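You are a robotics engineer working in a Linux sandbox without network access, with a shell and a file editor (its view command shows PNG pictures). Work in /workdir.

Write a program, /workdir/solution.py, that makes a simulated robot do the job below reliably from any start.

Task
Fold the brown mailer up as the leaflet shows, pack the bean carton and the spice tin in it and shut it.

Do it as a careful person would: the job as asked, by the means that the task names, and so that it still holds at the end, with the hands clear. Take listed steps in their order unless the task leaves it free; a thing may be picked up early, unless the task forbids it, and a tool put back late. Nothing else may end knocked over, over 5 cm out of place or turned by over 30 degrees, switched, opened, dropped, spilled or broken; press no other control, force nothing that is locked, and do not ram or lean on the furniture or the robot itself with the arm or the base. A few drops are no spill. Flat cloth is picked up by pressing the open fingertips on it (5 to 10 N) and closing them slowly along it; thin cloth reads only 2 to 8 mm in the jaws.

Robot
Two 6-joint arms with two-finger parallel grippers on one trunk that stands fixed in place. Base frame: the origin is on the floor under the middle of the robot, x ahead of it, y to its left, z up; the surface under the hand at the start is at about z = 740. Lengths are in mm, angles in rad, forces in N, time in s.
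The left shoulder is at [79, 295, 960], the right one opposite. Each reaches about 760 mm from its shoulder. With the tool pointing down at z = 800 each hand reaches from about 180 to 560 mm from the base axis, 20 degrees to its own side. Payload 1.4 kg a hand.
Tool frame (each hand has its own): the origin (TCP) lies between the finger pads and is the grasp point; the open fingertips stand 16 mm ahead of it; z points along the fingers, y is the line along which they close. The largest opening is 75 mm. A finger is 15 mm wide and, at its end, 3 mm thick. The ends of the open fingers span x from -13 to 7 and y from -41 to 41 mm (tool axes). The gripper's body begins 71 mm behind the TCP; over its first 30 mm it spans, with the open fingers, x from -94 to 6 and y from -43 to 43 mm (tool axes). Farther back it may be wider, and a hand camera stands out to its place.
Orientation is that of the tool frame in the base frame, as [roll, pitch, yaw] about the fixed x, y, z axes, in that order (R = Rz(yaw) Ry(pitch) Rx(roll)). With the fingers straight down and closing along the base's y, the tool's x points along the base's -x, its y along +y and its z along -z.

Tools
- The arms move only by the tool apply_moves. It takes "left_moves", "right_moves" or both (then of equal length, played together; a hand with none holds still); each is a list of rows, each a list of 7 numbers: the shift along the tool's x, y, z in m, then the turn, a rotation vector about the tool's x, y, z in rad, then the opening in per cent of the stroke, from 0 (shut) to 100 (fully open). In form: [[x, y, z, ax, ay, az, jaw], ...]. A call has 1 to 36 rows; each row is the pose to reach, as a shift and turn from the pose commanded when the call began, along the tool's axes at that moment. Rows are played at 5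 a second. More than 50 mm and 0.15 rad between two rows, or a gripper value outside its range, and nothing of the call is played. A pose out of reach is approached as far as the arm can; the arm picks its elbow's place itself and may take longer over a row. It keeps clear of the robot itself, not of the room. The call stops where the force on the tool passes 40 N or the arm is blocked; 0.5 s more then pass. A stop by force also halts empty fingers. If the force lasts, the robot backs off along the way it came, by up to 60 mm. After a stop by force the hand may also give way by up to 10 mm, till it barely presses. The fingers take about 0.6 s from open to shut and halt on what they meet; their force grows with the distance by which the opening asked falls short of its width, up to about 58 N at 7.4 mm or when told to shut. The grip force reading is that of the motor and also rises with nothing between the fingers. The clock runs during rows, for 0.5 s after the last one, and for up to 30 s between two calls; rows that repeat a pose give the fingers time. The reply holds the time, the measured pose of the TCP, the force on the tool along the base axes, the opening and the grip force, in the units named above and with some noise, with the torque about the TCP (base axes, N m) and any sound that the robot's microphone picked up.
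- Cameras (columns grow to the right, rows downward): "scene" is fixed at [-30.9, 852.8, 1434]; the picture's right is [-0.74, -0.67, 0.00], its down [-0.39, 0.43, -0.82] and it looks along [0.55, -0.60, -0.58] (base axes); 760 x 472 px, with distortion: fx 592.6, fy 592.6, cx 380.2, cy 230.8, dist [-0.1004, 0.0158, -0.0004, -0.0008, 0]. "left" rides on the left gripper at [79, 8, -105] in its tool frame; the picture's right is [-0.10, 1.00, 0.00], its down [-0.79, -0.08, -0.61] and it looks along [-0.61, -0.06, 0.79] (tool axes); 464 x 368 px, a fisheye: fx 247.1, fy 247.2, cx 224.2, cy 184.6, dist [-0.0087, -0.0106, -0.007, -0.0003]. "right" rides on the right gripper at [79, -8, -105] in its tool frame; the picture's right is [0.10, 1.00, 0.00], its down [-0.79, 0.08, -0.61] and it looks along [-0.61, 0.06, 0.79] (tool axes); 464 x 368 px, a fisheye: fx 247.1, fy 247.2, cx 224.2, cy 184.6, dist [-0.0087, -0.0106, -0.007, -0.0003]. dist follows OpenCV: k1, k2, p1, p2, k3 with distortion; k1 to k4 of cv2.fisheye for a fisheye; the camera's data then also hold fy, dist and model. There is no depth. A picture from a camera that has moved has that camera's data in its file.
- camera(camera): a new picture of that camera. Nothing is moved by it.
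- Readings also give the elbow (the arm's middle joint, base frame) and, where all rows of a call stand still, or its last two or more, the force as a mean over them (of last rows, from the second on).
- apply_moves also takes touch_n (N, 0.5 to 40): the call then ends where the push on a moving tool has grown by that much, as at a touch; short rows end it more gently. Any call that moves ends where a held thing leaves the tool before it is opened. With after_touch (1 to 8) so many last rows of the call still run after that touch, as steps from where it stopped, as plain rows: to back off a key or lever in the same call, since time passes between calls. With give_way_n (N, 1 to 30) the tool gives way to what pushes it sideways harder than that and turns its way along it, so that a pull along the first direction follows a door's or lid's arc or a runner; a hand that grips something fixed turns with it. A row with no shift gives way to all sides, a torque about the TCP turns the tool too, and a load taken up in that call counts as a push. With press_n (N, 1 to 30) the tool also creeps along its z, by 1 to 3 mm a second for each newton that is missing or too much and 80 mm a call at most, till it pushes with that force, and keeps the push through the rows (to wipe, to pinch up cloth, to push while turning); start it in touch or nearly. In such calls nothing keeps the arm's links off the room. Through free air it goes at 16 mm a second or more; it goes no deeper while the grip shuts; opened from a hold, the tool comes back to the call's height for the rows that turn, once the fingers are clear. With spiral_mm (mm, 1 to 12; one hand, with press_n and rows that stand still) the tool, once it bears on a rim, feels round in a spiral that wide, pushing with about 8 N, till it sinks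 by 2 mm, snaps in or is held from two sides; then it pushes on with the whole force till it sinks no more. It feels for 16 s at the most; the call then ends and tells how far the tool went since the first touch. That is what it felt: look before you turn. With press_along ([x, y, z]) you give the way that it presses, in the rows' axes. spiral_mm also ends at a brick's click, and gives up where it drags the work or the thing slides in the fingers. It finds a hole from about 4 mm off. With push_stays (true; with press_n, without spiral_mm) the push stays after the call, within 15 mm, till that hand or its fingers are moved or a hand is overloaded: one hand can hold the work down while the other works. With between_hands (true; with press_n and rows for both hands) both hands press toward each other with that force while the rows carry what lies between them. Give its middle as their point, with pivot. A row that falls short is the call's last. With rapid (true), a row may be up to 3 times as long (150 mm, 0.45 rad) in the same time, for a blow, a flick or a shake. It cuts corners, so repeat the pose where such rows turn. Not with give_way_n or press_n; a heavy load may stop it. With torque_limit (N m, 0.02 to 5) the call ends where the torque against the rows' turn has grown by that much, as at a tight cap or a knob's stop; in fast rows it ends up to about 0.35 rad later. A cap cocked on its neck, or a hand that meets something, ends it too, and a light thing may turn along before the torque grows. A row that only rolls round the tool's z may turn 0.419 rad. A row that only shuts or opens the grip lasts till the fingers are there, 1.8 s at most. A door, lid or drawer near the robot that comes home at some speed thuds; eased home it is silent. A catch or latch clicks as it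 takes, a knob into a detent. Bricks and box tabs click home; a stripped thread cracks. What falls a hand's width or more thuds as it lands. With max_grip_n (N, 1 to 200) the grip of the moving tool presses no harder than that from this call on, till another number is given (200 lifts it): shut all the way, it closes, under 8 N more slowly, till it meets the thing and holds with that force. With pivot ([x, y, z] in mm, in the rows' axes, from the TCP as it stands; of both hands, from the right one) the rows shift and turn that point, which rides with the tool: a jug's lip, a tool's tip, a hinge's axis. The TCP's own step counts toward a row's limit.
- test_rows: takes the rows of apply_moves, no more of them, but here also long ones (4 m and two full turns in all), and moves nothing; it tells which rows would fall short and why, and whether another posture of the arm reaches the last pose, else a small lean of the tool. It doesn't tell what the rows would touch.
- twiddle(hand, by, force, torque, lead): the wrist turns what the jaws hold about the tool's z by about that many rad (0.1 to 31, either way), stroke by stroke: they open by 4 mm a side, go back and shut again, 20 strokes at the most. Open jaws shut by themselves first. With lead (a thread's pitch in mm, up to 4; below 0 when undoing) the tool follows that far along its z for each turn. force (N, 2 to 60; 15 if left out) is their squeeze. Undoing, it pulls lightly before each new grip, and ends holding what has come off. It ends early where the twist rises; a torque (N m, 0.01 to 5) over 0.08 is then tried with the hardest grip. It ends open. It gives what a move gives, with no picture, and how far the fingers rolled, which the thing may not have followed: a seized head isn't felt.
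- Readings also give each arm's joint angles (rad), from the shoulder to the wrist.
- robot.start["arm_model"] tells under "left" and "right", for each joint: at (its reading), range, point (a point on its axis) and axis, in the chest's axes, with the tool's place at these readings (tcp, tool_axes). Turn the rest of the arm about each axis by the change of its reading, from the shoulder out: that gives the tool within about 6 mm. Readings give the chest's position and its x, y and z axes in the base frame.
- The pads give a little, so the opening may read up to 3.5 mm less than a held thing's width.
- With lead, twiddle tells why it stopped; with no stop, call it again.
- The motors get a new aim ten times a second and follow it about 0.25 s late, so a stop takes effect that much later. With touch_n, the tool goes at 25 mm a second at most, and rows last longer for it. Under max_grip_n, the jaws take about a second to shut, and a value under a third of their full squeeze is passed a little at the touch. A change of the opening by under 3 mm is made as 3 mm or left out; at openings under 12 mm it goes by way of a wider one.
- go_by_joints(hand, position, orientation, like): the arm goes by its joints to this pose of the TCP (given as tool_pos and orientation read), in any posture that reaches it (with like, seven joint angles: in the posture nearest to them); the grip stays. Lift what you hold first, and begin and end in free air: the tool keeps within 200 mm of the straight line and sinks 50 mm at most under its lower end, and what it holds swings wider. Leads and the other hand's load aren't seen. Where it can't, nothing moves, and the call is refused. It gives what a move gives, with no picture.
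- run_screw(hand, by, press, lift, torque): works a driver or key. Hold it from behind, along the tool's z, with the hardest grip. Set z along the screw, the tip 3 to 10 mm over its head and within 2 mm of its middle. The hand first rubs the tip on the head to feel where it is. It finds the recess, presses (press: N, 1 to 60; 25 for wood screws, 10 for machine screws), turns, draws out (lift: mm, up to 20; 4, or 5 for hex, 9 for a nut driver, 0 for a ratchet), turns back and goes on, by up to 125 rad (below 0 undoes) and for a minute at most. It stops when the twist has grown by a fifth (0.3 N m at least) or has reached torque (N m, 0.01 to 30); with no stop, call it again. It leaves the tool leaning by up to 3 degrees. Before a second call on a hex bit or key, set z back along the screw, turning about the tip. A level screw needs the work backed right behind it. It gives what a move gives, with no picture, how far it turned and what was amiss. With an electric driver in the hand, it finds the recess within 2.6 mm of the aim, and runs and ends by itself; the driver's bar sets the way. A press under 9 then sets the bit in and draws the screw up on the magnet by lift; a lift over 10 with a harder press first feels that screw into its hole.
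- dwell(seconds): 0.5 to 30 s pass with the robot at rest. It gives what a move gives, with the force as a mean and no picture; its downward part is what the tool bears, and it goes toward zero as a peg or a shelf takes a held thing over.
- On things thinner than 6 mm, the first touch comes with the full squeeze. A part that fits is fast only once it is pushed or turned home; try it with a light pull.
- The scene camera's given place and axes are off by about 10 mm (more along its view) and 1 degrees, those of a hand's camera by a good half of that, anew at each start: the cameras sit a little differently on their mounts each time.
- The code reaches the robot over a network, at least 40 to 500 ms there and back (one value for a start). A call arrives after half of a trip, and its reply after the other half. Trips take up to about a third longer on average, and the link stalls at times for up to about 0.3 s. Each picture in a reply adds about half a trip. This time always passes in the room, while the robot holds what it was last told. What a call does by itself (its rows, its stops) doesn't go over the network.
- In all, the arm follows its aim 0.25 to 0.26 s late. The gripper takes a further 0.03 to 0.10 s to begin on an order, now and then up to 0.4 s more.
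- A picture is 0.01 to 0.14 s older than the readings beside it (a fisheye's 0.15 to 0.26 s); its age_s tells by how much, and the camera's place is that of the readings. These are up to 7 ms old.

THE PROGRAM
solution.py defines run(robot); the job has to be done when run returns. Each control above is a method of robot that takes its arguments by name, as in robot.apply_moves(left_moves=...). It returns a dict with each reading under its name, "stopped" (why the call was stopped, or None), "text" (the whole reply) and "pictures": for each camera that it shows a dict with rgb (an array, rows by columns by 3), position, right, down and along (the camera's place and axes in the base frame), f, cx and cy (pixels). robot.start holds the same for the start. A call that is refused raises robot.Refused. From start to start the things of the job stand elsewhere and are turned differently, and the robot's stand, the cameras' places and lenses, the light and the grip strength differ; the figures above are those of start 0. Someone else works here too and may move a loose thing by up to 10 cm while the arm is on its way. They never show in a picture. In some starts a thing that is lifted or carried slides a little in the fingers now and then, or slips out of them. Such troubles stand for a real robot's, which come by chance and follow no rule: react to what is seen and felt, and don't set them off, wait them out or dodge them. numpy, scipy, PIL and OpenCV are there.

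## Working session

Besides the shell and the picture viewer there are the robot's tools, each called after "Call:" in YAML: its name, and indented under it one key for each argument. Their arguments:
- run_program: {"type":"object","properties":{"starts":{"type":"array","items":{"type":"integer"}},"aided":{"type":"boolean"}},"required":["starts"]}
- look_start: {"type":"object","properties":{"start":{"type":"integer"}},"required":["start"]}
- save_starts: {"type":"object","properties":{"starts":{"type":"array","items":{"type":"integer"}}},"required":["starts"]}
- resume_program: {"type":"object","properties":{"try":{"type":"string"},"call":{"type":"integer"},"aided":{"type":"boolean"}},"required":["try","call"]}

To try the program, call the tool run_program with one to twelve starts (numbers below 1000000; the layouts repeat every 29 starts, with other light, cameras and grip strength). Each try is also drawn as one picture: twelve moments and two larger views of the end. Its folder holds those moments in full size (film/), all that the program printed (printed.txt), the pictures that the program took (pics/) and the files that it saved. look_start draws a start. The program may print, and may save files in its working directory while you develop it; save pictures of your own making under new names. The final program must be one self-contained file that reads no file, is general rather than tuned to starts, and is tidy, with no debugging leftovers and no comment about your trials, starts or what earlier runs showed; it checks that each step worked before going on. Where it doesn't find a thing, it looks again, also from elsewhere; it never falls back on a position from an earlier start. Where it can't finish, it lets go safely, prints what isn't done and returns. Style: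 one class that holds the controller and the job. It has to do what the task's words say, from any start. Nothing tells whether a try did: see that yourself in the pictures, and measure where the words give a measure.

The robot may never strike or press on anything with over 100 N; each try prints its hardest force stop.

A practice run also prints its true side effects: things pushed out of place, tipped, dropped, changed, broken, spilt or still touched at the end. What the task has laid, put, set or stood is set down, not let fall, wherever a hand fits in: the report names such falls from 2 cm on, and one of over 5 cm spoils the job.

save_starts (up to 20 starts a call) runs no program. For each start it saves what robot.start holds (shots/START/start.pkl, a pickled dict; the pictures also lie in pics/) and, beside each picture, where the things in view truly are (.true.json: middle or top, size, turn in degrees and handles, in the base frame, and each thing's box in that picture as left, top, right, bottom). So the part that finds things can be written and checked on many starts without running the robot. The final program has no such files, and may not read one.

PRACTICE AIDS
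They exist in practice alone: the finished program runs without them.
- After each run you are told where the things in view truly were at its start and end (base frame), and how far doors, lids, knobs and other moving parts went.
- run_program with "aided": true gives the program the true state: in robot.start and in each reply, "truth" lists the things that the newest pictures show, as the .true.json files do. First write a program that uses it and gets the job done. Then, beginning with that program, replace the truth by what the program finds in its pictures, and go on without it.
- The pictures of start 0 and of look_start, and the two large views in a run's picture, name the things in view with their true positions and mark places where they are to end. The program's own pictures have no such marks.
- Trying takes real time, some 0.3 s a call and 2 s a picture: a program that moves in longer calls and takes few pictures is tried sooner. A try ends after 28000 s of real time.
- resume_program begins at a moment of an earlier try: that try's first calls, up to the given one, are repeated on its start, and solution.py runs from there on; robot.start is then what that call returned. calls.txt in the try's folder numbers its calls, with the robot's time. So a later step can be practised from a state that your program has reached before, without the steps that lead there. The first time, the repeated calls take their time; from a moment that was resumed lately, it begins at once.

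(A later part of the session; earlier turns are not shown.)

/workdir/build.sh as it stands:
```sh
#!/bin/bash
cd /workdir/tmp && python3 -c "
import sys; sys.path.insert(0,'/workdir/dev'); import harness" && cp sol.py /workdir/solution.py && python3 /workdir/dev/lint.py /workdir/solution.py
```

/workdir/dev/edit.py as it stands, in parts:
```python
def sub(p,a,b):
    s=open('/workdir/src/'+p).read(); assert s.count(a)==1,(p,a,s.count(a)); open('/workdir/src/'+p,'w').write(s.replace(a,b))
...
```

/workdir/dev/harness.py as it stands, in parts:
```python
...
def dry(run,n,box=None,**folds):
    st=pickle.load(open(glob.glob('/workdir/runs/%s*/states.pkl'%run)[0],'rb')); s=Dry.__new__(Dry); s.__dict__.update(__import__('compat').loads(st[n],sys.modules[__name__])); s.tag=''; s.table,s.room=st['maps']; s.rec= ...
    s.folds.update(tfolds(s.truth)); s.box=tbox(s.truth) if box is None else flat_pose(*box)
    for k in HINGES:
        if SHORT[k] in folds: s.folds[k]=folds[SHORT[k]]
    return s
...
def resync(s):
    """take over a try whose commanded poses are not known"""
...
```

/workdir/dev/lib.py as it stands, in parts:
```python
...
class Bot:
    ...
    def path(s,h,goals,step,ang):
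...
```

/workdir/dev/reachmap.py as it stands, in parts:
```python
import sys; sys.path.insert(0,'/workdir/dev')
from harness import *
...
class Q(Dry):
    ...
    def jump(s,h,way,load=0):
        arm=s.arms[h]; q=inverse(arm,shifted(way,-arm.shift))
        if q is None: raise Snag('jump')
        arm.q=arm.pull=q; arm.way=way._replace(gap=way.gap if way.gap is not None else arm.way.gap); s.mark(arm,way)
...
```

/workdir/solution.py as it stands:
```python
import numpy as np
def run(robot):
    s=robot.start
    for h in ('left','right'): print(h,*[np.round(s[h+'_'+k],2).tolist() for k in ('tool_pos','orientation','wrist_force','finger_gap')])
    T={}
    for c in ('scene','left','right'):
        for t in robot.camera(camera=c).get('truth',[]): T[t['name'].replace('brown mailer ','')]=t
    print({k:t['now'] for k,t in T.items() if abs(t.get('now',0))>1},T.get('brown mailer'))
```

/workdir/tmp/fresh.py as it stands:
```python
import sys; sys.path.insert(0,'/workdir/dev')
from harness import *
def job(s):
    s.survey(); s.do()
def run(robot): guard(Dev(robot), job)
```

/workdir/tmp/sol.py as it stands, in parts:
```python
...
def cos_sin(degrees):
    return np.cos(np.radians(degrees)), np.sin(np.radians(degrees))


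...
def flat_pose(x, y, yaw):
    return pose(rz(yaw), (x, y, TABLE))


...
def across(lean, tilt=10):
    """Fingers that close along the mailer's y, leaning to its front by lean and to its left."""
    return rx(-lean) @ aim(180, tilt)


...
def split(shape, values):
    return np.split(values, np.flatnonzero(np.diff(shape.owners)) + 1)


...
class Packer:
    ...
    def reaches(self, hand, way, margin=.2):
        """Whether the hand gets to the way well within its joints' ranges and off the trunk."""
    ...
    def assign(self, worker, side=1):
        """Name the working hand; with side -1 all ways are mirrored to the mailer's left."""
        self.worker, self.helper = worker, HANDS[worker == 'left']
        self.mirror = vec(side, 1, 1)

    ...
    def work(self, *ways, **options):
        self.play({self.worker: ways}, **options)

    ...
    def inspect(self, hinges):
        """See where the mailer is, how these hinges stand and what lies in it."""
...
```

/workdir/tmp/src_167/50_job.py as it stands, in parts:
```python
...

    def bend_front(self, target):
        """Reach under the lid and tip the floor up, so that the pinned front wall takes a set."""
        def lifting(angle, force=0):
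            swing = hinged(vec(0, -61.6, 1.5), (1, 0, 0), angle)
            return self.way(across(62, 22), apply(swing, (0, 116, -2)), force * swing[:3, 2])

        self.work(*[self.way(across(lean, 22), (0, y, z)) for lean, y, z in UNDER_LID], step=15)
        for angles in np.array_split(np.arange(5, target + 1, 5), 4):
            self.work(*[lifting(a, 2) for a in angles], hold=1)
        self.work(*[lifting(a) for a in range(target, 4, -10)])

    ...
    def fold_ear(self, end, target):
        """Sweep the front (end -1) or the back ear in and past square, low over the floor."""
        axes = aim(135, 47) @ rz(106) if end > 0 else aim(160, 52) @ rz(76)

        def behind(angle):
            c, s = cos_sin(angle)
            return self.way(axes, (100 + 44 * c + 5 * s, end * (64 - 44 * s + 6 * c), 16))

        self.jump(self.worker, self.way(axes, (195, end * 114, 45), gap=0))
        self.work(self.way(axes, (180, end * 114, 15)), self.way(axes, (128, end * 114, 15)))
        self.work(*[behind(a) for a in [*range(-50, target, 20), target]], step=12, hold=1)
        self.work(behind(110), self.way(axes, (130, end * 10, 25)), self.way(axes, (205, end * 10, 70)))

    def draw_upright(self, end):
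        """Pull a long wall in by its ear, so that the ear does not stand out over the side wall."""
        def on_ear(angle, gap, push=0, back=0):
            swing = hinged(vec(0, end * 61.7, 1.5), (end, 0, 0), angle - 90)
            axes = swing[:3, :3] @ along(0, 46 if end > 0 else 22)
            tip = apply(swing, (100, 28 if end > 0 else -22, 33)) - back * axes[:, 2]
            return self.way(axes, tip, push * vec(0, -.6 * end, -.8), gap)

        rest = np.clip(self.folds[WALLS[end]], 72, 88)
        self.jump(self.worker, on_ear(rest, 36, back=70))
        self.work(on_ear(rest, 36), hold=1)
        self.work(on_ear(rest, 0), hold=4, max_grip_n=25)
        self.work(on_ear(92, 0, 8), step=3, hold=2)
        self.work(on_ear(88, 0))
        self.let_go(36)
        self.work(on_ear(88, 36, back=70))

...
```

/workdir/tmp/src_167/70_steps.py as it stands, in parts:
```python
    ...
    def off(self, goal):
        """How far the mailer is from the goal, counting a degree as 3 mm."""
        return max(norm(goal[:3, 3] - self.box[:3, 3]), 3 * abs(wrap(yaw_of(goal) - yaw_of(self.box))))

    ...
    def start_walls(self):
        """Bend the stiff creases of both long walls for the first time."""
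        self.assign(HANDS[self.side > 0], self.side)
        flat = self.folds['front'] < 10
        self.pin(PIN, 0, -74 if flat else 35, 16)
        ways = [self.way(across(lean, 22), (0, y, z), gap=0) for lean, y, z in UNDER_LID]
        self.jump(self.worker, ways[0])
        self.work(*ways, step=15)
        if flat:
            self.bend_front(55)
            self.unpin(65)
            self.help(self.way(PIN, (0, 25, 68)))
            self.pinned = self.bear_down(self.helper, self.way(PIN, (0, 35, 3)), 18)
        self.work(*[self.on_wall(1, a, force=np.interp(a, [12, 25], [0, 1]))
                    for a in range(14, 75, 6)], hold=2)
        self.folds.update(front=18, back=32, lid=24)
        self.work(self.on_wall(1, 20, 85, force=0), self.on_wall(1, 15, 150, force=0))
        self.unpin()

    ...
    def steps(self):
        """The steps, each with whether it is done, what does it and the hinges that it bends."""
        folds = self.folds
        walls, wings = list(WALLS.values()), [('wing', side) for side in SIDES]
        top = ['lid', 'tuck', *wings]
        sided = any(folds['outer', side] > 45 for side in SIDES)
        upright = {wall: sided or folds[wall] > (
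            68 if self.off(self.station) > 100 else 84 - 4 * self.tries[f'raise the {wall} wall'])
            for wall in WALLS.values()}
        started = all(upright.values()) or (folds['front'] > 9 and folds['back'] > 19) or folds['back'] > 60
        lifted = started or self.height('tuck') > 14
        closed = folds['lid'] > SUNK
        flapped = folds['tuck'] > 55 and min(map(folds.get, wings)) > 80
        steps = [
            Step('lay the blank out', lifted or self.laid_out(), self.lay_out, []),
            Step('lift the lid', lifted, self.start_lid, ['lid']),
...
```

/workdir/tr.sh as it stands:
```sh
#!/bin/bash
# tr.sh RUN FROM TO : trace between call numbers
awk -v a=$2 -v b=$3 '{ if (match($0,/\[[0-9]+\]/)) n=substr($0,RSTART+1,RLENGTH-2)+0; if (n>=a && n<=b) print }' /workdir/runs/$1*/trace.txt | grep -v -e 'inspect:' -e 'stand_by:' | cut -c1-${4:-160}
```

Call:
resume_program:
  try: "167_start182"
  call: 432
  aided: true

```text
start 182: the program ran to its end; ended at 791 s after 3 calls; force stops 0; side effects: sampler is still touched; sampler left back ear is still touched; picture: runs/170_start182/film.png
truly, at the start (base frame, mm): brown mailer middle [312.0, -36.0, 741.0], turned -122.0 degrees; bean carton middle [300.0, 313.0, 751.0], turned 116.0 degrees; brown mailer inside top [315.0, -38.0, 743.0], turned -122.0 degrees; spice tin middle [247.0, -379.0, 749.0], turned -42.0 degrees; brown mailer right back ear middle [323.0, -194.0, 741.0], turned to 0.0 degrees (shut 90.0, open 0.0); brown mailer right lid wing middle [410.0, -237.0, 741.0], turned to 0.0 degrees (shut 90.0, open 0.0); brown mailer back wall middle [393.0, -87.0, 741.0], turned to -0.0 degrees (shut 90.0, open 0.0); brown mailer front wall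 middle [231.0, 14.0, 741.0], turned to 0.0 degrees (shut 90.0, open 0.0); brown mailer right outer wall middle [238.0, -153.0, 741.0], turned to 0.0 degrees (shut 90.0, open 0.0); brown mailer lid middle [472.0, -137.0, 741.0], turned to -0.0 degrees (shut 90.0, open 0.0); brown mailer left front ear middle [300.0, 122.0, 741.0], turned to -0.0 degrees (shut 90.0, open 0.0); brown mailer right wall top middle [218.0, -184.0, 741.0], turned to 0.0 degrees (shut 90.0, open 0.0); brown mailer left outer wall middle [385.0, 80.0, 741.0], turned to 0.0 degrees (shut 90.0, open 0.0); brown mailer right inner wall middle [199.0, -215.0, 741.0], turned to 0.0 degrees (shut 90.0, open 0.0); brown mailer left wall top middle [405.0, 112.0, 741.0], turned to 0.0 degrees (shut 90.0, open 0.0); brown mailer tuck flap middle [548.0, -186.0, 741.0], turned to -0.0 degrees (shut 90.0, open 0.0)
truly, at the end (base frame, mm): brown mailer middle [443.0, -7.0, 741.0], turned -93.0 degrees; bean carton middle [239.0, 272.0, 751.0], turned 87.0 degrees; brown mailer inside top [447.0, -7.0, 743.0], turned -93.0 degrees; spice tin middle [245.0, -514.0, 749.0], turned 48.0 degrees; brown mailer left back ear middle [509.0, 77.0, 782.0], turned to 118.2 degrees (shut 90.0, open 0.0); brown mailer left outer wall middle [449.0, 130.0, 742.0], turned to 0.0 degrees (shut 90.0, open 0.0); brown mailer front wall middle [376.0, -4.0, 775.0], turned to 81.4 degrees (shut 90.0, open 0.0); brown mailer right front ear middle [398.0, -111.0, 778.0], turned to 76.7 degrees (shut 90.0, open 0.0); brown mailer back wall middle [525.0, -11.0, 768.0], turned to 51.8 degrees (shut 90.0, open 0.0); brown mailer right back ear middle [498.0, -112.0, 784.0], turned to 85.7 degrees (shut 90.0, open 0.0);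 brown mailer right outer wall middle [437.0, -144.0, 742.0], turned to 0.0 degrees (shut 90.0, open 0.0); brown mailer left wall top middle [451.0, 168.0, 742.0], turned to 0.2 degrees (shut 90.0, open 0.0); brown mailer left front ear middle [370.0, 121.0, 772.0], turned to -25.7 degrees (shut 90.0, open 0.0); brown mailer right wall top middle [435.0, -182.0, 742.0], turned to -0.0 degrees (shut 90.0, open 0.0); brown mailer left inner wall middle [452.0, 204.0, 742.0], turned to 0.2 degrees (shut 90.0, open 0.0); brown mailer left lid wing middle [589.0, 104.0, 842.0], turned to 0.1 degrees (shut 90.0, open 0.0)
truly, parts that move: brown mailer right back ear turns from 90 (shut) to 0 (open) degrees: 0 at the start, 0 to 85.7 on the way, 85.7 at the end; brown mailer right lid wing turns from 90 (shut) to 0 (open) degrees: 0 at the start, 0 to 0.1 on the way, 0.1 at the end; brown mailer back wall turns from 90 (shut) to 0 (open) degrees: -0 at the start, -0 to 76 on the way, 51.8 at the end; brown mailer front wall turns from 90 (shut) to 0 (open) degrees: 0 at the start, 0 to 81.4 on the way, 81.4 at the end; brown mailer right outer wall turns from 90 (shut) to 0 (open) degrees: 0 at the start, 0 to 0 on the way, 0 at the end; brown mailer lid turns from 90 (shut) to 0 (open) degrees: -0 at the start, -0.4 to -0 on the way, -0.4 at the end; brown mailer left front ear turns from 90 (shut) to 0 (open) degrees: -0 at the start, -25.7 to -0 on the way, -25.7 at the end; brown mailer right wall top turns from 90 (shut) to 0 (open) degrees: 0 at the start, 0 to 0 on the way, -0 at the end
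left [480.0, 69.1, 761.5] [-2.35, -0.21, -2.16] [-4.2, 2.2, 4.2] 0.0
right [426.2, -52.0, 753.9] [2.98, 0.44, 3.12] [-1.2, -0.7, 19.6] 0.0
{'left back ear': 118.1, 'front wall': 81.4, 'right front ear': 76.7, 'back wall': 51.8, 'right back ear': 85.7, 'left front ear': -25.7} {'name': 'brown mailer', 'centre': [443.0, -7.0, 741.0], 'size': [206.0, 123.0, 3.0], 'yaw': -93.0, 'tilt': 0, 'foot_top_z': [740.0, 743.0]}
```

Call:
resume_program:
  try: "167_start182"
  call: 436
  aided: true

```text
start 182: the program ran to its end; ended at 803 s after 3 calls; force stops 0; side effects: sampler is still touched; sampler left front ear is still touched; picture: runs/171_start182/film.png
truly, at the start (base frame, mm): brown mailer middle [312.0, -36.0, 741.0], turned -122.0 degrees; bean carton middle [300.0, 313.0, 751.0], turned 116.0 degrees; brown mailer inside top [315.0, -38.0, 743.0], turned -122.0 degrees; spice tin middle [247.0, -379.0, 749.0], turned -42.0 degrees; brown mailer right back ear middle [323.0, -194.0, 741.0], turned to 0.0 degrees (shut 90.0, open 0.0); brown mailer right lid wing middle [410.0, -237.0, 741.0], turned to 0.0 degrees (shut 90.0, open 0.0); brown mailer back wall middle [393.0, -87.0, 741.0], turned to -0.0 degrees (shut 90.0, open 0.0); brown mailer front wall middle [231.0, 14.0, 741.0], turned to 0.0 degrees (shut 90.0, open 0.0); brown mailer right outer wall middle [238.0, -153.0, 741.0], turned to 0.0 degrees (shut 90.0, open 0.0); brown mailer lid middle [472.0, -137.0, 741.0], turned to -0.0 degrees (shut 90.0, open 0.0); brown mailer left front ear middle [300.0, 122.0, 741.0], turned to -0.0 degrees (shut 90.0, open 0.0); brown mailer right wall top middle [218.0, -184.0, 741.0], turned to 0.0 degrees (shut 90.0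, open 0.0); brown mailer left outer wall middle [385.0, 80.0, 741.0], turned to 0.0 degrees (shut 90.0, open 0.0); brown mailer right inner wall middle [199.0, -215.0, 741.0], turned to 0.0 degrees (shut 90.0, open 0.0); brown mailer left wall top middle [405.0, 112.0, 741.0], turned to 0.0 degrees (shut 90.0, open 0.0); brown mailer tuck flap middle [548.0, -186.0, 741.0], turned to -0.0 degrees (shut 90.0, open 0.0)
truly, at the end (base frame, mm): brown mailer middle [443.0, -7.0, 741.0], turned -92.0 degrees; bean carton middle [239.0, 272.0, 751.0], turned 87.0 degrees; spice tin middle [245.0, -514.0, 749.0], turned 48.0 degrees; brown mailer left front ear middle [387.0, 72.0, 777.0], turned to 149.6 degrees (shut 90.0, open 0.0); brown mailer left outer wall middle [448.0, 131.0, 742.0], turned to 0.0 degrees (shut 90.0, open 0.0); brown mailer front wall middle [371.0, -4.0, 774.0], turned to 71.9 degrees (shut 90.0, open 0.0); brown mailer right front ear middle [392.0, -111.0, 781.0], turned to 76.7 degrees (shut 90.0, open 0.0); brown mailer right back ear middle [492.0, -111.0, 783.0], turned to 85.7 degrees (shut 90.0, open 0.0); brown mailer right outer wall middle [437.0, -144.0, 742.0], turned to 0.0 degrees (shut 90.0, open 0.0); brown mailer back wall middle [521.0, -10.0, 771.0], turned to 60.7 degrees (shut 90.0, open 0.0); brown mailer left wall top middle [450.0, 168.0, 742.0], turned to 0.2 degrees (shut 90.0, open 0.0); brown mailer left inner wall middle [451.0, 205.0, 742.0], turned to 0.2 degrees (shut 90.0, open 0.0); brown mailer right wall top middle [435.0, -182.0, 742.0], turned to -0.0 degrees (shut 90.0, open 0.0); brown mailer lid middle [567.0, -12.0, 853.0], turned to -0.4 degrees (shut 90.0, open 0.0); brown mailer right inner wall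 middle [434.0, -218.0, 742.0], turned to -0.0 degrees (shut 90.0, open 0.0); brown mailer right lid wing middle [563.0, -129.0, 853.0], turned to 0.1 degrees (shut 90.0, open 0.0)
truly, parts that move: brown mailer right back ear turns from 90 (shut) to 0 (open) degrees: 0 at the start, 0 to 85.7 on the way, 85.7 at the end; brown mailer right lid wing turns from 90 (shut) to 0 (open) degrees: 0 at the start, 0 to 0.1 on the way, 0.1 at the end; brown mailer back wall turns from 90 (shut) to 0 (open) degrees: -0 at the start, -0 to 76 on the way, 60.7 at the end; brown mailer front wall turns from 90 (shut) to 0 (open) degrees: 0 at the start, 0 to 81.4 on the way, 71.9 at the end; brown mailer right outer wall turns from 90 (shut) to 0 (open) degrees: 0 at the start, 0 to 0 on the way, 0 at the end; brown mailer lid turns from 90 (shut) to 0 (open) degrees: -0 at the start, -0.4 to -0 on the way, -0.4 at the end; brown mailer left front ear turns from 90 (shut) to 0 (open) degrees: -0 at the start, -25.7 to 149.6 on the way, 149.6 at the end; brown mailer right wall top turns from 90 (shut) to 0 (open) degrees: 0 at the start, 0 to 0 on the way, -0 at the end
left [400.3, 75.6, 762.6] [-2.26, 0.2, -2.94] [3.0, 0.5, -2.5] 0.0
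right [426.1, -51.9, 754.0] [2.98, 0.44, 3.12] [-1.4, -1.2, 20.1] 0.0
{'left front ear': 149.6, 'front wall': 71.9, 'right front ear': 76.7, 'right back ear': 85.7, 'back wall': 60.7, 'left back ear': 59.4} {'name': 'brown mailer', 'centre': [443.0, -7.0, 741.0], 'size': [206.0, 123.0, 3.0], 'yaw': -92.0, 'tilt': 0, 'foot_top_z': [740.0, 743.0]}
```

```bash
cd /workdir; cat > dev/earstat.py <<'EOF'
import re,glob,sys
for f in sorted(sum([glob.glob('/workdir/runs/%s/trace.txt'%a) for a in sys.argv[1:]],[])):
    L=open(f).read().split('\n'); cur={'back':0,'front':0}; o=f.split('/')[-2]; step=None
    for l in L:
        if l.startswith('=='):
            step=int(l.split()[1])
            if step in(6,7,8,9): o+=' |%d b%d f%d'%(step,cur['back'],cur['front'])
        if l.startswith('['):
            for k,v in re.findall(r' (back|front)=(-?\d+)',l): cur[k]=int(v)
            if step in(6,7):
                for k,v in re.findall(r' ([bf]ear[RL])=(\d+)',l):
                    if int(v)>100: o+=' %s'%v
    if '|6' in o: print(o)
EOF
python3 dev/earstat.py '157*' '150*' '153*' '168*'
```

```text
150_start121 |6 b83 f90 171 146 |7 b79 f85 172 151 |8 b79 f85 |9 b87 f88 |9 b87 f88
150_start123 |6 b81 f89 162 149 |7 b78 f84 164 151 |8 b80 f84 |9 b88 f88
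150_start124 |6 b82 f88 166 149 |7 b75 f84 171 151 |8 b75 f84 |9 b85 f88
150_start126 |6 b82 f89 166 147 |7 b76 f86 169 148 |8 b76 f86 |9 b86 f86
150_start127 |6 b82 f89 165 150 |7 b76 f84 160 154 |8 b76 f84 |9 b85 f88
150_start130 |6 b82 f88 166 146 |7 b75 f84 166 148 |8 b75 f82 |9 b84 f87
153_start127 |6 b82 f88 164 147 |7 b75 f82 160 150 |8 b75 f82 |9 b85 f89
153_start133 |6 b78 f88 163 151 |7 b74 f84 154 150 |8 b74 f84 |9 b81 f87
153_start134 |6 b81 f88 163 147 |6 b74 f84 147 |7 b74 f84 164 146 |8 b74 f81 |9 b84 f87
153_start142 |6 b81 f89 164 154 |7 b76 f85 165 155 |8 b76 f85 |9 b84 f87
153_start143 |6 b81 f88 161 151 |7 b76 f82 164 149 |8 b76 f82 |9 b83 f88
157_start144 |6 b81 f87 168 148 |7 b74 f84 165 149 |8 b74 f82 |9 b84 f88
157_start145 |6 b83 f90 168 149 |7 b77 f86 165 155 |8 b79 f86 |9 b86 f86
157_start146 |6 b83 f88 164 150 |7 b77 f83 166 154 |8 b78 f83 |9 b86 f88
157_start147 |6 b83 f88 167 145 |7 b76 f83 162 150 |8 b78 f83 |9 b86 f88
157_start148 |6 b82 f87 161 150 |7 b76 f84 162 148 |8 b76 f81 |6 b85 f88 149 |9 b85 f83
157_start149 |6 b79 f88 162 150 |7 b75 f84 169 158 |8 b75 f82 |9 b84 f89
157_start150 |6 b82 f88 168 147 |7 b77 f84 168 153 |8 b77 f82 |9 b85 f88
157_start151 |6 b81 f87 167 148 |7 b75 f84 165 149 |8 b75 f82 |9 b84 f89
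157_start152 |6 b82 f87 165 146 |7 b75 f82 167 152 |8 b78 f84 |9 b86 f88
157_start153 |6 b82 f88 170 146 |7 b75 f85 168 149 |8 b75 f85 |9 b85 f87
157_start154 |6 b82 f89 161 149 |7 b75 f85 166 152 |7 b78 f85 148 |8 b78 f85 |9 b85 f88
157_start155 |6 b82 f88 169 146 |7 b76 f84 167 148 |8 b76 f81 |9 b86 f88
168_start179 |6 b80 f89 165 147 |7 b77 f83 165 154 |8 b77 f83
168_start182 |6 b82 f88 170 148 |7 b75 f86 172 152 |8 b77 f84
```

```bash
cd /workdir; cat > tmp/e.py <<'EOF'
import sys; sys.path.insert(0,'/workdir/dev')
from edit import sub
sub('50_job.py','''        """Sweep the front (end -1) or the back ear in and past square, low over the floor."""
        axes = aim(135, 47) @ rz(106) if end > 0 else aim(160, 52) @ rz(76)

        def behind(angle):
            c, s = cos_sin(angle)
            return self.way(axes, (100 + 44 * c + 5 * s, end * (64 - 44 * s + 6 * c), 16))

        self.jump(self.worker, self.way(axes, (195, end * 114, 45), gap=0))
        self.work(self.way(axes, (180, end * 114, 15)), self.way(axes, (128, end * 114, 15)))
''','''        """Sweep the front (end -1) or the back ear in and past square, just above its lower edge."""
        axes = aim(135, 47) @ rz(106) if end > 0 else aim(160, 52) @ rz(76)
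        rise = 44 * cos_sin(min(90, self.folds[WALLS[end]] - 5))[0]

        def behind(angle):
            c, s = cos_sin(angle)
            return self.way(axes, (100 + 44 * c + 5 * s, end * (64 - 44 * s + 6 * c),
                                   16 + rise * (s if c < 0 else 1)))

        self.jump(self.worker, self.way(axes, (195, end * 114, 45), gap=0))
        self.work(*[self.way(axes, (x, end * 114, 15 + rise)) for x in (180, 128)])
''')
sub('50_job.py','''        """Reach under the lid and tip the floor up, so that the pinned front wall takes a set."""''','''        """From under the lid, tip the floor up, so that the pinned front wall takes a set."""''')
sub('50_job.py','''        self.work(*[self.way(across(lean, 22), (0, y, z)) for lean, y, z in UNDER_LID], step=15)
''','')
sub('70_steps.py','''        ways = [self.way(across(lean, 22), (0, y, z), gap=0) for lean, y, z in UNDER_LID]
        self.jump(self.worker, ways[0])
        self.work(*ways, step=15)
''','''        self.get_under_lid()
''')
sub('50_job.py','''    def bend_front(self, target):
''','''    def get_under_lid(self):
        """Lead the fingers in under the lid, slanted as far as the wrist's range asks."""
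        for tilt in (22, 28, 34, 40):
            ways = [self.way(across(lean, tilt), (0, y, z), gap=0) for lean, y, z in UNDER_LID]
            if all(self.reaches(self.worker, way, .05) for way in ways):
                break
        self.jump(self.worker, ways[0])
        self.work(*ways, step=15)

    def bend_front(self, target):
''')
EOF
python3 tmp/e.py; cd tmp; cat > r1.py <<'EOF'
import sys; sys.path.insert(0,'/workdir/dev')
from reachmap import *
s=dry('168_start179',233,(412,-116,-176))
for side in (1,-1):
  s.assign(HANDS[side>0],side)
  for x,dyaw in ((410,0),(425,0),(402,5),(410,5),(410,-5)):
    o=''
    for y in (-150,-130,-115,-100,-85,-70,-55,-40,0,30,60):
        s.box=flat_pose(x,side*y,-90-90*side+side*dyaw)
        o+=' %d:%s'%(y,next((t for t in (22,28,34,40) if all(s.reaches(s.worker,s.way(across(l,t),(0,yy,z),gap=0),.05) for l,yy,z in UNDER_LID)),'X'))
    print(side,x,dyaw,o)
EOF
python3 r1.py
```

```text
1 410 0  -150:28 -130:28 -115:22 -100:22 -85:22 -70:22 -55:22 -40:22 0:22 30:22 60:22
1 425 0  -150:28 -130:28 -115:22 -100:22 -85:22 -70:22 -55:22 -40:22 0:22 30:22 60:22
1 402 5  -150:34 -130:34 -115:28 -100:28 -85:22 -70:22 -55:22 -40:22 0:22 30:22 60:22
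1 410 5  -150:34 -130:34 -115:28 -100:28 -85:22 -70:22 -55:22 -40:22 0:22 30:22 60:22
1 410 -5  -150:22 -130:22 -115:22 -100:22 -85:22 -70:22 -55:22 -40:22 0:22 30:22 60:22
-1 410 0  -150:28 -130:28 -115:22 -100:22 -85:22 -70:22 -55:22 -40:22 0:22 30:22 60:22
-1 425 0  -150:28 -130:28 -115:22 -100:22 -85:22 -70:22 -55:22 -40:22 0:22 30:22 60:22
-1 402 5  -150:34 -130:34 -115:28 -100:28 -85:22 -70:22 -55:22 -40:22 0:22 30:22 60:22
-1 410 5  -150:34 -130:28 -115:28 -100:28 -85:22 -70:22 -55:22 -40:22 0:22 30:22 60:22
-1 410 -5  -150:22 -130:22 -115:22 -100:22 -85:22 -70:22 -55:22 -40:22 0:22 30:22 60:22
```

```bash
cd /workdir; cat > tmp/e.py <<'EOF'
import sys; sys.path.insert(0,'/workdir/dev')
from edit import sub
sub('50_job.py','rest = np.clip(self.folds[WALLS[end]], 72, 88)','rest = np.clip(self.folds[WALLS[end]], 55, 88)')
sub('70_steps.py','68 if self.off(self.station) > 100 else','50 if self.off(self.station) > 100 else')
EOF
python3 tmp/e.py
cat > tmp/job.py <<'EOF'
def job(s):
    resync(s); s.inspect(HINGES); s.do(until=12)
EOF
./mk.sh 168_start182 434
```

```text
(no output)
```

Call:
resume_program:
  try: "167_start182"
  call: 456
  aided: true

```text
start 182: the program ran to its end; ended at 1313 s after 265 calls; force stops 0; side effects: none; picture: runs/172_start182/film.png
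truly, at the start (base frame, mm): brown mailer middle [312.0, -36.0, 741.0], turned -122.0 degrees; bean carton middle [300.0, 313.0, 751.0], turned 116.0 degrees; brown mailer inside top [315.0, -38.0, 743.0], turned -122.0 degrees; spice tin middle [247.0, -379.0, 749.0], turned -42.0 degrees; brown mailer right back ear middle [323.0, -194.0, 741.0], turned to 0.0 degrees (shut 90.0, open 0.0); brown mailer right lid wing middle [410.0, -237.0, 741.0], turned to 0.0 degrees (shut 90.0, open 0.0); brown mailer back wall middle [393.0, -87.0, 741.0], turned to -0.0 degrees (shut 90.0, open 0.0); brown mailer front wall middle [231.0, 14.0, 741.0], turned to 0.0 degrees (shut 90.0, open 0.0); brown mailer right outer wall middle [238.0, -153.0, 741.0], turned to 0.0 degrees (shut 90.0, open 0.0); brown mailer lid middle [472.0, -137.0, 741.0], turned to -0.0 degrees (shut 90.0, open 0.0); brown mailer left front ear middle [300.0, 122.0, 741.0], turned to -0.0 degrees (shut 90.0, open 0.0); brown mailer right wall top middle [218.0, -184.0, 741.0], turned to 0.0 degrees (shut 90.0, open 0.0); brown mailer left outer wall middle [385.0, 80.0, 741.0], turned to 0.0 degrees (shut 90.0, open 0.0); brown mailer right inner wall middle [199.0, -215.0, 741.0], turned to 0.0 degrees (shut 90.0, open 0.0); brown mailer left wall top middle [405.0, 112.0, 741.0], turned to 0.0 degrees (shut 90.0, open 0.0); brown mailer tuck flap middle [548.0, -186.0, 741.0], turned to -0.0 degrees (shut 90.0, open 0.0)
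truly, at the end (base frame, mm): brown mailer middle [444.0, -5.0, 741.0], turned -93.0 degrees; bean carton middle [239.0, 272.0, 751.0], turned 87.0 degrees; brown mailer inside top [448.0, -5.0, 743.0], turned -93.0 degrees; spice tin middle [245.0, -514.0, 749.0], turned 48.0 degrees; brown mailer tuck flap middle [510.0, -8.0, 960.0], turned to -1.1 degrees (shut 90.0, open 0.0); brown mailer right lid wing middle [502.0, -125.0, 870.0], turned to 0.1 degrees (shut 90.0, open 0.0); brown mailer right wall top middle [439.0, -105.0, 810.0], turned to 89.9 degrees (shut 90.0, open 0.0); brown mailer lid middle [508.0, -8.0, 869.0], turned to -0.3 degrees (shut 90.0, open 0.0); brown mailer left wall top middle [449.0, 95.0, 810.0], turned to 88.1 degrees (shut 90.0, open 0.0); brown mailer left lid wing middle [513.0, 109.0, 870.0], turned to 0.1 degrees (shut 90.0, open 0.0); brown mailer right outer wall middle [439.0, -109.0, 776.0], turned to 89.6 degrees (shut 90.0, open 0.0); brown mailer right inner wall middle [440.0, -101.0, 776.0], turned to 89.5 degrees (shut 90.0, open 0.0); brown mailer left outer wall middle [449.0, 98.0, 776.0], turned to 89.6 degrees (shut 90.0, open 0.0); brown mailer left inner wall middle [449.0, 91.0, 776.0], turned to 91.3 degrees (shut 90.0, open 0.0); brown mailer front wall middle [383.0, -2.0, 775.0], turned to 89.3 degrees (shut 90.0, open 0.0); brown mailer back wall middle [506.0, -8.0, 776.0], turned to 89.3 degrees (shut 90.0, open 0.0)
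truly, parts that move: brown mailer right back ear turns from 90 (shut) to 0 (open) degrees: 0 at the start, 0 to 90.1 on the way, 89.5 at the end; brown mailer right lid wing turns from 90 (shut) to 0 (open) degrees: 0 at the start, 0 to 0.1 on the way, 0.1 at the end; brown mailer back wall turns from 90 (shut) to 0 (open) degrees: -0 at the start, -0 to 91.7 on the way, 89.3 at the end; brown mailer front wall turns from 90 (shut) to 0 (open) degrees: 0 at the start, 0 to 91.4 on the way, 89.3 at the end; brown mailer right outer wall turns from 90 (shut) to 0 (open) degrees: 0 at the start, 0 to 90.4 on the way, 89.6 at the end; brown mailer lid turns from 90 (shut) to 0 (open) degrees: -0 at the start, -0.5 to -0 on the way, -0.3 at the end; brown mailer left front ear turns from 90 (shut) to 0 (open) degrees: -0 at the start, -0 to 149.6 on the way, 89.5 at the end; brown mailer right wall top turns from 90 (shut) to 0 (open) degrees: 0 at the start, 0 to 98.4 on the way, 89.9 at the end
[699] end | 444 -5 741 -93 bearR=90 back=89 front=89 outerR=90 fearL=90 topR=90 outerL=90 innerR=90 topL=88 tuck=-1 innerL=91 fearR=90 bearL=90
7:455 8:486 9:540 10:603 11:642
```

```bash
cd /workdir; ./tr.sh 172_start182 430 605 150 | grep -v -e view_mailer -e land | head -75
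```

```text
[455] track | 
   seen off (2 0 0.1) bearR 87/86 wingR 1/0 back 62/61 front 74/72 outerR 1/0 lid -4/-0 fearL 79/77 topR -1/-0 outerL 0/0 innerR 1/-0 topL 2/0 tuck -0
== 7 fold the left ears in [455]
[456] pin:1095 r(-39 -11 46.9) F(1 1 1) | 
[462] pin:1096 r(-41 -11 0.3) F(0 -1 19) | 444 -6 741 -92 
[463] pin:1096 r(-41 -12 -0.4) F(-1 -3 21) | 
[464] fold_ear:1487 l(196 112 43.0) F(0 -3 2) | 
[465] fold_ear:1488 l(126 110 37.9) F(0 0 2) | 
[466] fold_ear:1489 l(59 49 18.6) F(1 -4 2) | back=63 bearL=162
[467] fold_ear:1490 l(207 14 69.5) F(-1 -0 -2) | bearL=83
[468] unpin:1105 r(-37 -8 21.0) F(0 1 -2) | 
[486] track | 
   seen off (3 0 -0.1) back 64/63 front 73/72 fearL 74/77 bearL 84/83
== 8 lift the left wall [486]
[487] pin:1095 r(-38 -12 48.5) F(-0 0 1) | 
[493] pin:1096 r(-40 -12 0.4) F(-0 -1 19) | 
[494] pin:1096 r(-40 -12 -0.0) F(-2 -4 20) | 
[495] draw_upright:1501 l(101 -77 97.0) F(-1 -0 1) g35.8/0 | 
[496] draw_upright:1502 l(101 -35 41.9) F(1 -2 0) g35.8/0 | 
[497] draw_upright:1503 l(100 -34 41.9) F(1 -2 1) g2.3/25 | fearL=91
[498] draw_upright:1504 l(101 -21 29.1) F(1 -5 4) g2.3/25 | front=91
[499] draw_upright:1505 l(99 -24 32.6) F(-2 2 -0) g2.3/26 | front=88
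[500] let_go:1064 l(100 -23 34.4) F(-1 1 -1) g36.4/0 | front=86 fearL=77
[501] draw_upright:1507 l(102 -51 96.8) F(-1 1 -2) g36.4/0 | 
[502] draw_upright:1501 l(102 18 110.5) F(2 -5 -0) g36.4/0 | 
[503] draw_upright:1502 l(101 43 44.0) F(-0 -3 0) g36.4/0 | 
[504] draw_upright:1503 l(100 45 43.0) F(0 -1 2) g2.3/25 | 445 -6 741 -93 bearL=90
[505] draw_upright:1504 l(100 23 28.9) F(-0 1 7) g2.3/25 | back=92
[506] draw_upright:1505 l(101 27 34.7) F(1 -0 2) g2.3/25 | 444 -6 741 -92 back=88
[507] let_go:1064 l(102 28 34.9) F(0 -1 -1) g36.4/0 | back=84 bearL=83
[508] draw_upright:1507 l(99 -18 80.6) F(-1 2 -1) g36.4/0 | 
[509] pry:1370 l(253 -11 23.2) F(2 0 1) | 
[515] pry:1374 l(252 -11 1.5) F(-1 2 -2) | 
[516] pry:1374 l(246 -11 1.9) F(1 -2 -0) | 
[517] pry:1374 l(246 -11 0.5) F(2 -3 2) | 
[518] pry:1374 l(245 -11 0.8) F(3 -1 -0) | 
[519] pry:1376 l(243 -12 -0.8) F(8 -6 11) | 
[520] pry:1385 l(196 -11 88.0) F(3 0 -2) | outerL=17 topL=38 innerL=15
[521] pry:1386 l(251 -8 94.1) F(-0 3 -0) | topL=12 innerL=1
[522] unpin:1105 r(-40 -10 22.0) F(0 1 -2) | 
[540] track | 
   seen off (3 -0 0.1) outerL 1/0 topL 14/12
== 9 roll the left wall in [540]
[541] pin:1095 r(-39 -9 47.7) F(1 1 1) | 
[547] pin:1096 r(-39 -13 0.6) F(-1 -1 19) | 
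[548] pin:1096 r(-40 -12 -0.1) F(-1 -4 20) | 
[549] roll_side:1533 l(262 -9 30.0) F(-0 -0 2) | 
[550] roll_side:1534 l(222 -11 6.5) F(2 1 -3) | outerL=2 topL=15 innerL=3
[551] roll_side:1535 l(120 -10 87.3) F(2 1 3) g57.8/0 | front=80 fearL=86 outerL=75 topL=28 innerL=9 bearL=87
[552] roll_side:1536 l(87 -11 70.6) F(-1 0 1) g55.1/1 | back=83 fearL=91 outerL=89 topL=58 innerL=14 bearL=90
[553] roll_side:1537 l(85 -10 57.4) F(1 -3 3) g49.0/0 | fearL=96 topL=71 innerL=40
[554] roll_side:1539 l(86 -10 44.9) F(1 -2 3) g46.1/1 | fearL=92 topL=69 innerL=61
[555] roll_side:1539 l(90 -10 38.9) F(-1 -1 4) g43.0/0 | fearL=89 innerL=69
[556] roll_side:1539 l(92 -10 29.5) F(-1 -0 4) g40.1/0 | innerL=80
[557] roll_side:1539 l(93 -9 22.0) F(-1 -1 3) g37.3/1 | topL=67 innerL=88
[558] roll_side:1542 l(99 -9 23.5) F(0 0 0) g11.0/10 | front=82 innerL=111
[559] roll_side:1543 l(100 -9 23.5) F(-2 3 0) g8.5/38 | 445 -6 741 -92 topL=65 innerL=115
[560] let_go:1064 l(98 -8 24.0) F(-2 1 -1) g17.6/0 | topL=62 innerL=109
[561] press_ridge:1551 l(101 23 22.9) F(-0 -2 2) g14.0/1 | innerL=113
[562] press_ridge:1553 l(102 25 22.4) F(0 -1 2) g10.3/2 | innerL=116
[563] press_ridge:1563 l(102 27 18.8) F(2 -5 12) g10.3/1 | topL=65 innerL=114
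[564] press_ridge:1563 l(102 27 19.3) F(2 -7 15) g10.4/1 | topL=69 innerL=110
[565] press_ridge:1563 l(101 28 19.8) F(2 -6 16) g9.7/2 | topL=72 innerL=108
[566] press_ridge:1563 l(99 27 19.6) F(1 -4 16) g9.9/2 | front=83 topL=76 innerL=104
  [567] ['heard: click, click']
[567] press_ridge:1563 l(99 28 19.9) F(3 -6 19) g9.9/3 | topL=80 innerL=100
[568] press_ridge:1564 l(102 27 21.7) F(0 -1 -1) g9.7/2 | back=88 front=88
[569] let_go:1064 l(100 26 21.4) F(1 -1 -0) g16.7/0 | 
[570] press_ridge:1551 l(100 27 26.0) F(0 -1 -2) g16.7/0 | 
[571] press_ridge:1553 l(101 27 23.3) F(1 -1 4) g9.7/2 | 
[572] press_ridge:1563 l(101 29 17.8) F(-0 -3 9) g9.7/1 | 
[573] press_ridge:1563 l(101 29 17.8) F(1 -6 14) g9.7/1 | 
[574] press_ridge:1563 l(100 29 18.4) F(2 -4 15) g9.9/2 | topL=81
[575] press_ridge:1563 l(99 29 18.2) F(3 -5 18) g10.1/3 | topL=86 innerL=94
[576] press_ridge:1563 l(99 30 18.8) F(3 -4 17) g9.9/2 | topL=90 innerL=90
```

```bash
cd /workdir; ./build.sh; cp tmp/fresh.py solution.py
```

```text
unused top []
unused def __init__
undefined set()
attrs set, never read set()
long [] lines 2135
```

Call:
run_program:
  starts: [207,208,218,211,190,191,192,193,194,195,196,197]
  aided: true

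```text
start 207: the program ran to its end; ended at 994 s after 537 calls; force stops 0; side effects: none; picture: runs/173_start207/film.png
truly, at the start (base frame, mm): brown mailer middle [310.0, -58.0, 741.0], turned -135.0 degrees; bean carton middle [241.0, 250.0, 751.0], turned -81.0 degrees; brown mailer inside top [312.0, -61.0, 743.0], turned -135.0 degrees; spice tin middle [321.0, -505.0, 749.0], turned 67.0 degrees; brown mailer front wall middle [242.0, 10.0, 741.0], turned to 0.0 degrees (shut 90.0, open 0.0); brown mailer right back ear middle [285.0, -215.0, 741.0], turned to 0.0 degrees (shut 90.0, open 0.0); brown mailer left front ear middle [334.0, 99.0, 741.0], turned to -0.0 degrees (shut 90.0, open 0.0); brown mailer right lid wing middle [360.0, -276.0, 741.0], turned to 0.0 degrees (shut 90.0, open 0.0); brown mailer left outer wall middle [407.0, 39.0, 741.0], turned to 0.0 degrees (shut 90.0, open 0.0); brown mailer right front ear middle [153.0, -81.0, 741.0], turned to -0.0 degrees (shut 90.0, open 0.0); brown mailer right outer wall middle [212.0, -155.0, 741.0], turned to 0.0 degrees (shut 90.0, open 0.0); brown mailer back wall middle [377.0, -126.0, 741.0], turned to -0.0 degrees (shut 90.0, open 0.0); brown mailer left wall top middle [434.0, 65.0, 741.0], turned to 0.0 degrees (shut 90.0, open 0.0); brown mailer lid middle [443.0, -192.0, 741.0], turned to -0.0 degrees (shut 90.0, open 0.0); brown mailer right wall top middle [185.0, -181.0, 741.0], turned to 0.0 degrees (shut 90.0, open 0.0); brown mailer right inner wall middle [159.0, -207.0, 741.0], turned to 0.0 degrees (shut 90.0, open 0.0)
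truly, at the end (base frame, mm): brown mailer middle [448.0, -88.0, 741.0], turned -85.0 degrees; bean carton middle [241.0, 250.0, 751.0], turned -81.0 degrees; brown mailer inside top [452.0, -87.0, 743.0], turned -85.0 degrees; spice tin middle [246.0, -577.0, 749.0], turned 68.0 degrees; brown mailer tuck flap middle [577.0, -77.0, 949.0], turned to -0.6 degrees (shut 90.0, open 0.0); brown mailer right lid wing middle [557.0, -197.0, 864.0], turned to -0.0 degrees (shut 90.0, open 0.0); brown mailer lid middle [547.0, -80.0, 864.0], turned to -2.5 degrees (shut 90.0, open 0.0); brown mailer right front ear middle [417.0, -194.0, 778.0], turned to 82.8 degrees (shut 90.0, open 0.0); brown mailer right back ear middle [500.0, -187.0, 781.0], turned to 83.6 degrees (shut 90.0, open 0.0); leaflet middle [602.0, 270.0, 873.0], turned -74.0 degrees; brown mailer left inner wall middle [431.0, 123.0, 742.0], turned to -0.0 degrees (shut 90.0, open 0.0); brown mailer front wall middle [382.0, -93.0, 775.0], turned to 81.5 degrees (shut 90.0, open 0.0); brown mailer right outer wall middle [459.0, -225.0, 742.0], turned to 0.0 degrees (shut 90.0, open 0.0); brown mailer right wall top middle [462.0, -262.0, 742.0], turned to 0.1 degrees (shut 90.0, open 0.0); brown mailer right inner wall middle [465.0, -299.0, 742.0], turned to -0.0 degrees (shut 90.0, open 0.0); brown mailer left wall top middle [434.0, 87.0, 742.0], turned to 0.0 degrees (shut 90.0, open 0.0)
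truly, parts that move: brown mailer front wall turns from 90 (shut) to 0 (open) degrees: 0 at the start, 0 to 157.6 on the way, 81.5 at the end; brown mailer right back ear turns from 90 (shut) to 0 (open) degrees: 0 at the start, -27.9 to 162.4 on the way, 83.6 at the end; brown mailer left front ear turns from 90 (shut) to 0 (open) degrees: -0 at the start, -65.9 to 154.7 on the way, 83.2 at the end; brown mailer right lid wing turns from 90 (shut) to 0 (open) degrees: 0 at the start, 0 to 0 on the way, -0 at the end; brown mailer left outer wall turns from 90 (shut) to 0 (open) degrees: 0 at the start, 0 to 1.9 on the way, 0 at the end; brown mailer right front ear turns from 90 (shut) to 0 (open) degrees: -0 at the start, -65.9 to 158.6 on the way, 82.8 at the end; brown mailer right outer wall turns from 90 (shut) to 0 (open) degrees: 0 at the start, 0 to 2 on the way, 0 at the end; brown mailer back wall turns from 90 (shut) to 0 (open) degrees: -0 at the start, -0 to 149 on the way, 73.8 at the end
SNAG again and again: fold the left ears in
[]
[537] end | 448 -88 741 -85 front=82 bearR=84 fearL=83 fearR=83 back=74 lid=-2 bearL=84
0:57 0:124 1:158 2:196 3:243 4:285 5:323 6:348 7:383 7:417 7:447 7:477 7:507

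start 208: the program ran to its end; ended at 1679 s after 950 calls; force stops 0; side effects: none; picture: runs/173_start208/film.png
truly, at the start (base frame, mm): brown mailer middle [339.0, -140.0, 741.0], turned -113.0 degrees; bean carton middle [251.0, 302.0, 751.0], turned 144.0 degrees; brown mailer inside top [342.0, -142.0, 743.0], turned -113.0 degrees; spice tin middle [360.0, -519.0, 749.0], turned -138.0 degrees; brown mailer right outer wall middle [284.0, -266.0, 741.0], turned to 0.0 degrees (shut 90.0, open 0.0); brown mailer right wall top middle [270.0, -301.0, 741.0], turned to 0.0 degrees (shut 90.0, open 0.0); brown mailer right inner wall middle [255.0, -334.0, 741.0], turned to 0.0 degrees (shut 90.0, open 0.0); brown mailer right back ear middle [375.0, -294.0, 741.0], turned to 0.0 degrees (shut 90.0, open 0.0); brown mailer right front ear middle [202.0, -220.0, 741.0], turned to -0.0 degrees (shut 90.0, open 0.0); brown mailer back wall middle [427.0, -178.0, 741.0], turned to -0.0 degrees (shut 90.0, open 0.0); brown mailer front wall middle [251.0, -102.0, 741.0], turned to 0.0 degrees (shut 90.0, open 0.0); brown mailer right lid wing middle [467.0, -323.0, 741.0], turned to 0.0 degrees (shut 90.0, open 0.0); brown mailer lid middle [513.0, -215.0, 741.0], turned to -0.0 degrees (shut 90.0, open 0.0); brown mailer left outer wall middle [393.0, -14.0, 741.0], turned to 0.0 degrees (shut 90.0, open 0.0); brown mailer left back ear middle [476.0, -60.0, 741.0], turned to 0.0 degrees (shut 90.0, open 0.0); brown mailer left front ear middle [303.0, 14.0, 741.0], turned to -0.0 degrees (shut 90.0, open 0.0)
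truly, at the end (base frame, mm): brown mailer middle [429.0, -5.0, 741.0], turned -86.0 degrees; brown mailer right wall top middle [437.0, -105.0, 810.0], turned to 89.3 degrees (shut 90.0, open 0.0); brown mailer right lid wing middle [437.0, -97.0, 782.0], turned to 89.1 degrees (shut 90.0, open 0.0); brown mailer right outer wall middle [437.0, -109.0, 776.0], turned to 89.6 degrees (shut 90.0, open 0.0); brown mailer right inner wall middle [437.0, -101.0, 776.0], turned to 90.1 degrees (shut 90.0, open 0.0); brown mailer left wall top middle [421.0, 95.0, 810.0], turned to 88.6 degrees (shut 90.0, open 0.0); brown mailer lid middle [430.0, -5.0, 807.0], turned to 91.1 degrees (shut 90.0, open 0.0); brown mailer left outer wall middle [421.0, 98.0, 776.0], turned to 89.6 degrees (shut 90.0, open 0.0); brown mailer front wall middle [368.0, -10.0, 775.0], turned to 89.2 degrees (shut 90.0, open 0.0); brown mailer left inner wall middle [422.0, 91.0, 776.0], turned to 90.8 degrees (shut 90.0, open 0.0); brown mailer left lid wing middle [423.0, 87.0, 782.0], turned to 89.2 degrees (shut 90.0, open 0.0); leaflet middle [658.0, 260.0, 873.0], turned -89.0 degrees
truly, parts that move: brown mailer right outer wall turns from 90 (shut) to 0 (open) degrees: 0 at the start, 0 to 90.4 on the way, 89.6 at the end; brown mailer right wall top turns from 90 (shut) to 0 (open) degrees: 0 at the start, -0.2 to 99.7 on the way, 89.3 at the end; brown mailer right inner wall turns from 90 (shut) to 0 (open) degrees: 0 at the start, 0 to 110 on the way, 90.1 at the end; brown mailer right back ear turns from 90 (shut) to 0 (open) degrees: 0 at the start, -27.2 to 163.5 on the way, 89.6 at the end; brown mailer right front ear turns from 90 (shut) to 0 (open) degrees: -0 at the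 start, -66.7 to 149.2 on the way, 89.5 at the end; brown mailer back wall turns from 90 (shut) to 0 (open) degrees: -0 at the start, -0 to 148.4 on the way, 91.1 at the end; brown mailer front wall turns from 90 (shut) to 0 (open) degrees: 0 at the start, 0 to 157.9 on the way, 89.2 at the end; brown mailer right lid wing turns from 90 (shut) to 0 (open) degrees: 0 at the start, 0 to 163.6 on the way, 89.1 at the end
[950] end | 429 -5 741 -86 outerR=90 topR=89 innerR=90 bearR=90 fearR=90 back=91 front=89 wingR=89 lid=91 outerL=90 bearL=90 fearL=90 tuck=88 innerL=91 topL=89 wingL=89
0:57 0:119 1:153 2:193 3:239 4:281 5:319 6:344 7:379 8:414 9:468 10:529 11:567 12:642 13:667 14:715 15:782 16:808 17:876 18:901

start 218: the program ran to its end; ended at 1729 s after 973 calls; force stops 0; side effects: none; picture: runs/173_start218/film.png
truly, at the start (base frame, mm): brown mailer middle [433.0, -171.0, 741.0], turned -79.0 degrees; bean carton middle [387.0, 136.0, 751.0], turned 78.0 degrees; brown mailer inside top [437.0, -170.0, 743.0], turned -79.0 degrees; spice tin middle [257.0, -449.0, 749.0], turned 115.0 degrees; brown mailer left front ear middle [317.0, -64.0, 741.0], turned to -0.0 degrees (shut 90.0, open 0.0); brown mailer left inner wall middle [393.0, 37.0, 741.0], turned to 0.0 degrees (shut 90.0, open 0.0); brown mailer left wall top middle [400.0, 1.0, 741.0], turned to 0.0 degrees (shut 90.0, open 0.0); brown mailer right front ear middle [365.0, -314.0, 741.0], turned to -0.0 degrees (shut 90.0, open 0.0); brown mailer left outer wall middle [407.0, -36.0, 741.0], turned to 0.0 degrees (shut 90.0, open 0.0); brown mailer front wall middle [340.0, -189.0, 741.0], turned to 0.0 degrees (shut 90.0, open 0.0); brown mailer right outer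 wall middle [460.0, -306.0, 741.0], turned to 0.0 degrees (shut 90.0, open 0.0); brown mailer right wall top middle [467.0, -343.0, 741.0], turned to 0.0 degrees (shut 90.0, open 0.0); brown mailer right inner wall middle [474.0, -379.0, 741.0], turned to 0.0 degrees (shut 90.0, open 0.0); brown mailer left back ear middle [502.0, -28.0, 741.0], turned to 0.0 degrees (shut 90.0, open 0.0); brown mailer right back ear middle [550.0, -278.0, 741.0], turned to 0.0 degrees (shut 90.0, open 0.0); brown mailer back wall middle [527.0, -153.0, 741.0], turned to -0.0 degrees (shut 90.0, open 0.0)
truly, at the end (base frame, mm): brown mailer right wall top middle [437.0, -103.0, 810.0], turned to 89.0 degrees (shut 90.0, open 0.0); brown mailer right lid wing middle [437.0, -96.0, 782.0], turned to 89.1 degrees (shut 90.0, open 0.0); brown mailer lid middle [429.0, -3.0, 807.0], turned to 91.1 degrees (shut 90.0, open 0.0); brown mailer right outer wall middle [438.0, -107.0, 776.0], turned to 89.6 degrees (shut 90.0, open 0.0); brown mailer right inner wall middle [437.0, -100.0, 776.0], turned to 90.4 degrees (shut 90.0, open 0.0); brown mailer left wall top middle [420.0, 96.0, 810.0], turned to 88.2 degrees (shut 90.0, open 0.0); brown mailer front wall middle [367.0, -9.0, 775.0], turned to 89.2 degrees (shut 90.0, open 0.0); brown mailer tuck flap middle [370.0, -8.0, 774.0], turned to 88.5 degrees (shut 90.0, open 0.0); brown mailer left outer wall middle [420.0, 100.0, 776.0], turned to 89.6 degrees (shut 90.0, open 0.0); brown mailer left inner wall middle [421.0, 93.0, 776.0], turned to 91.2 degrees (shut 90.0, open 0.0); brown mailer left lid wing middle [422.0, 89.0, 782.0], turned to 89.1 degrees (shut 90.0, open 0.0); brown mailer back wall middle [490.0, 2.0,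 776.0], turned to 91.1 degrees (shut 90.0, open 0.0)
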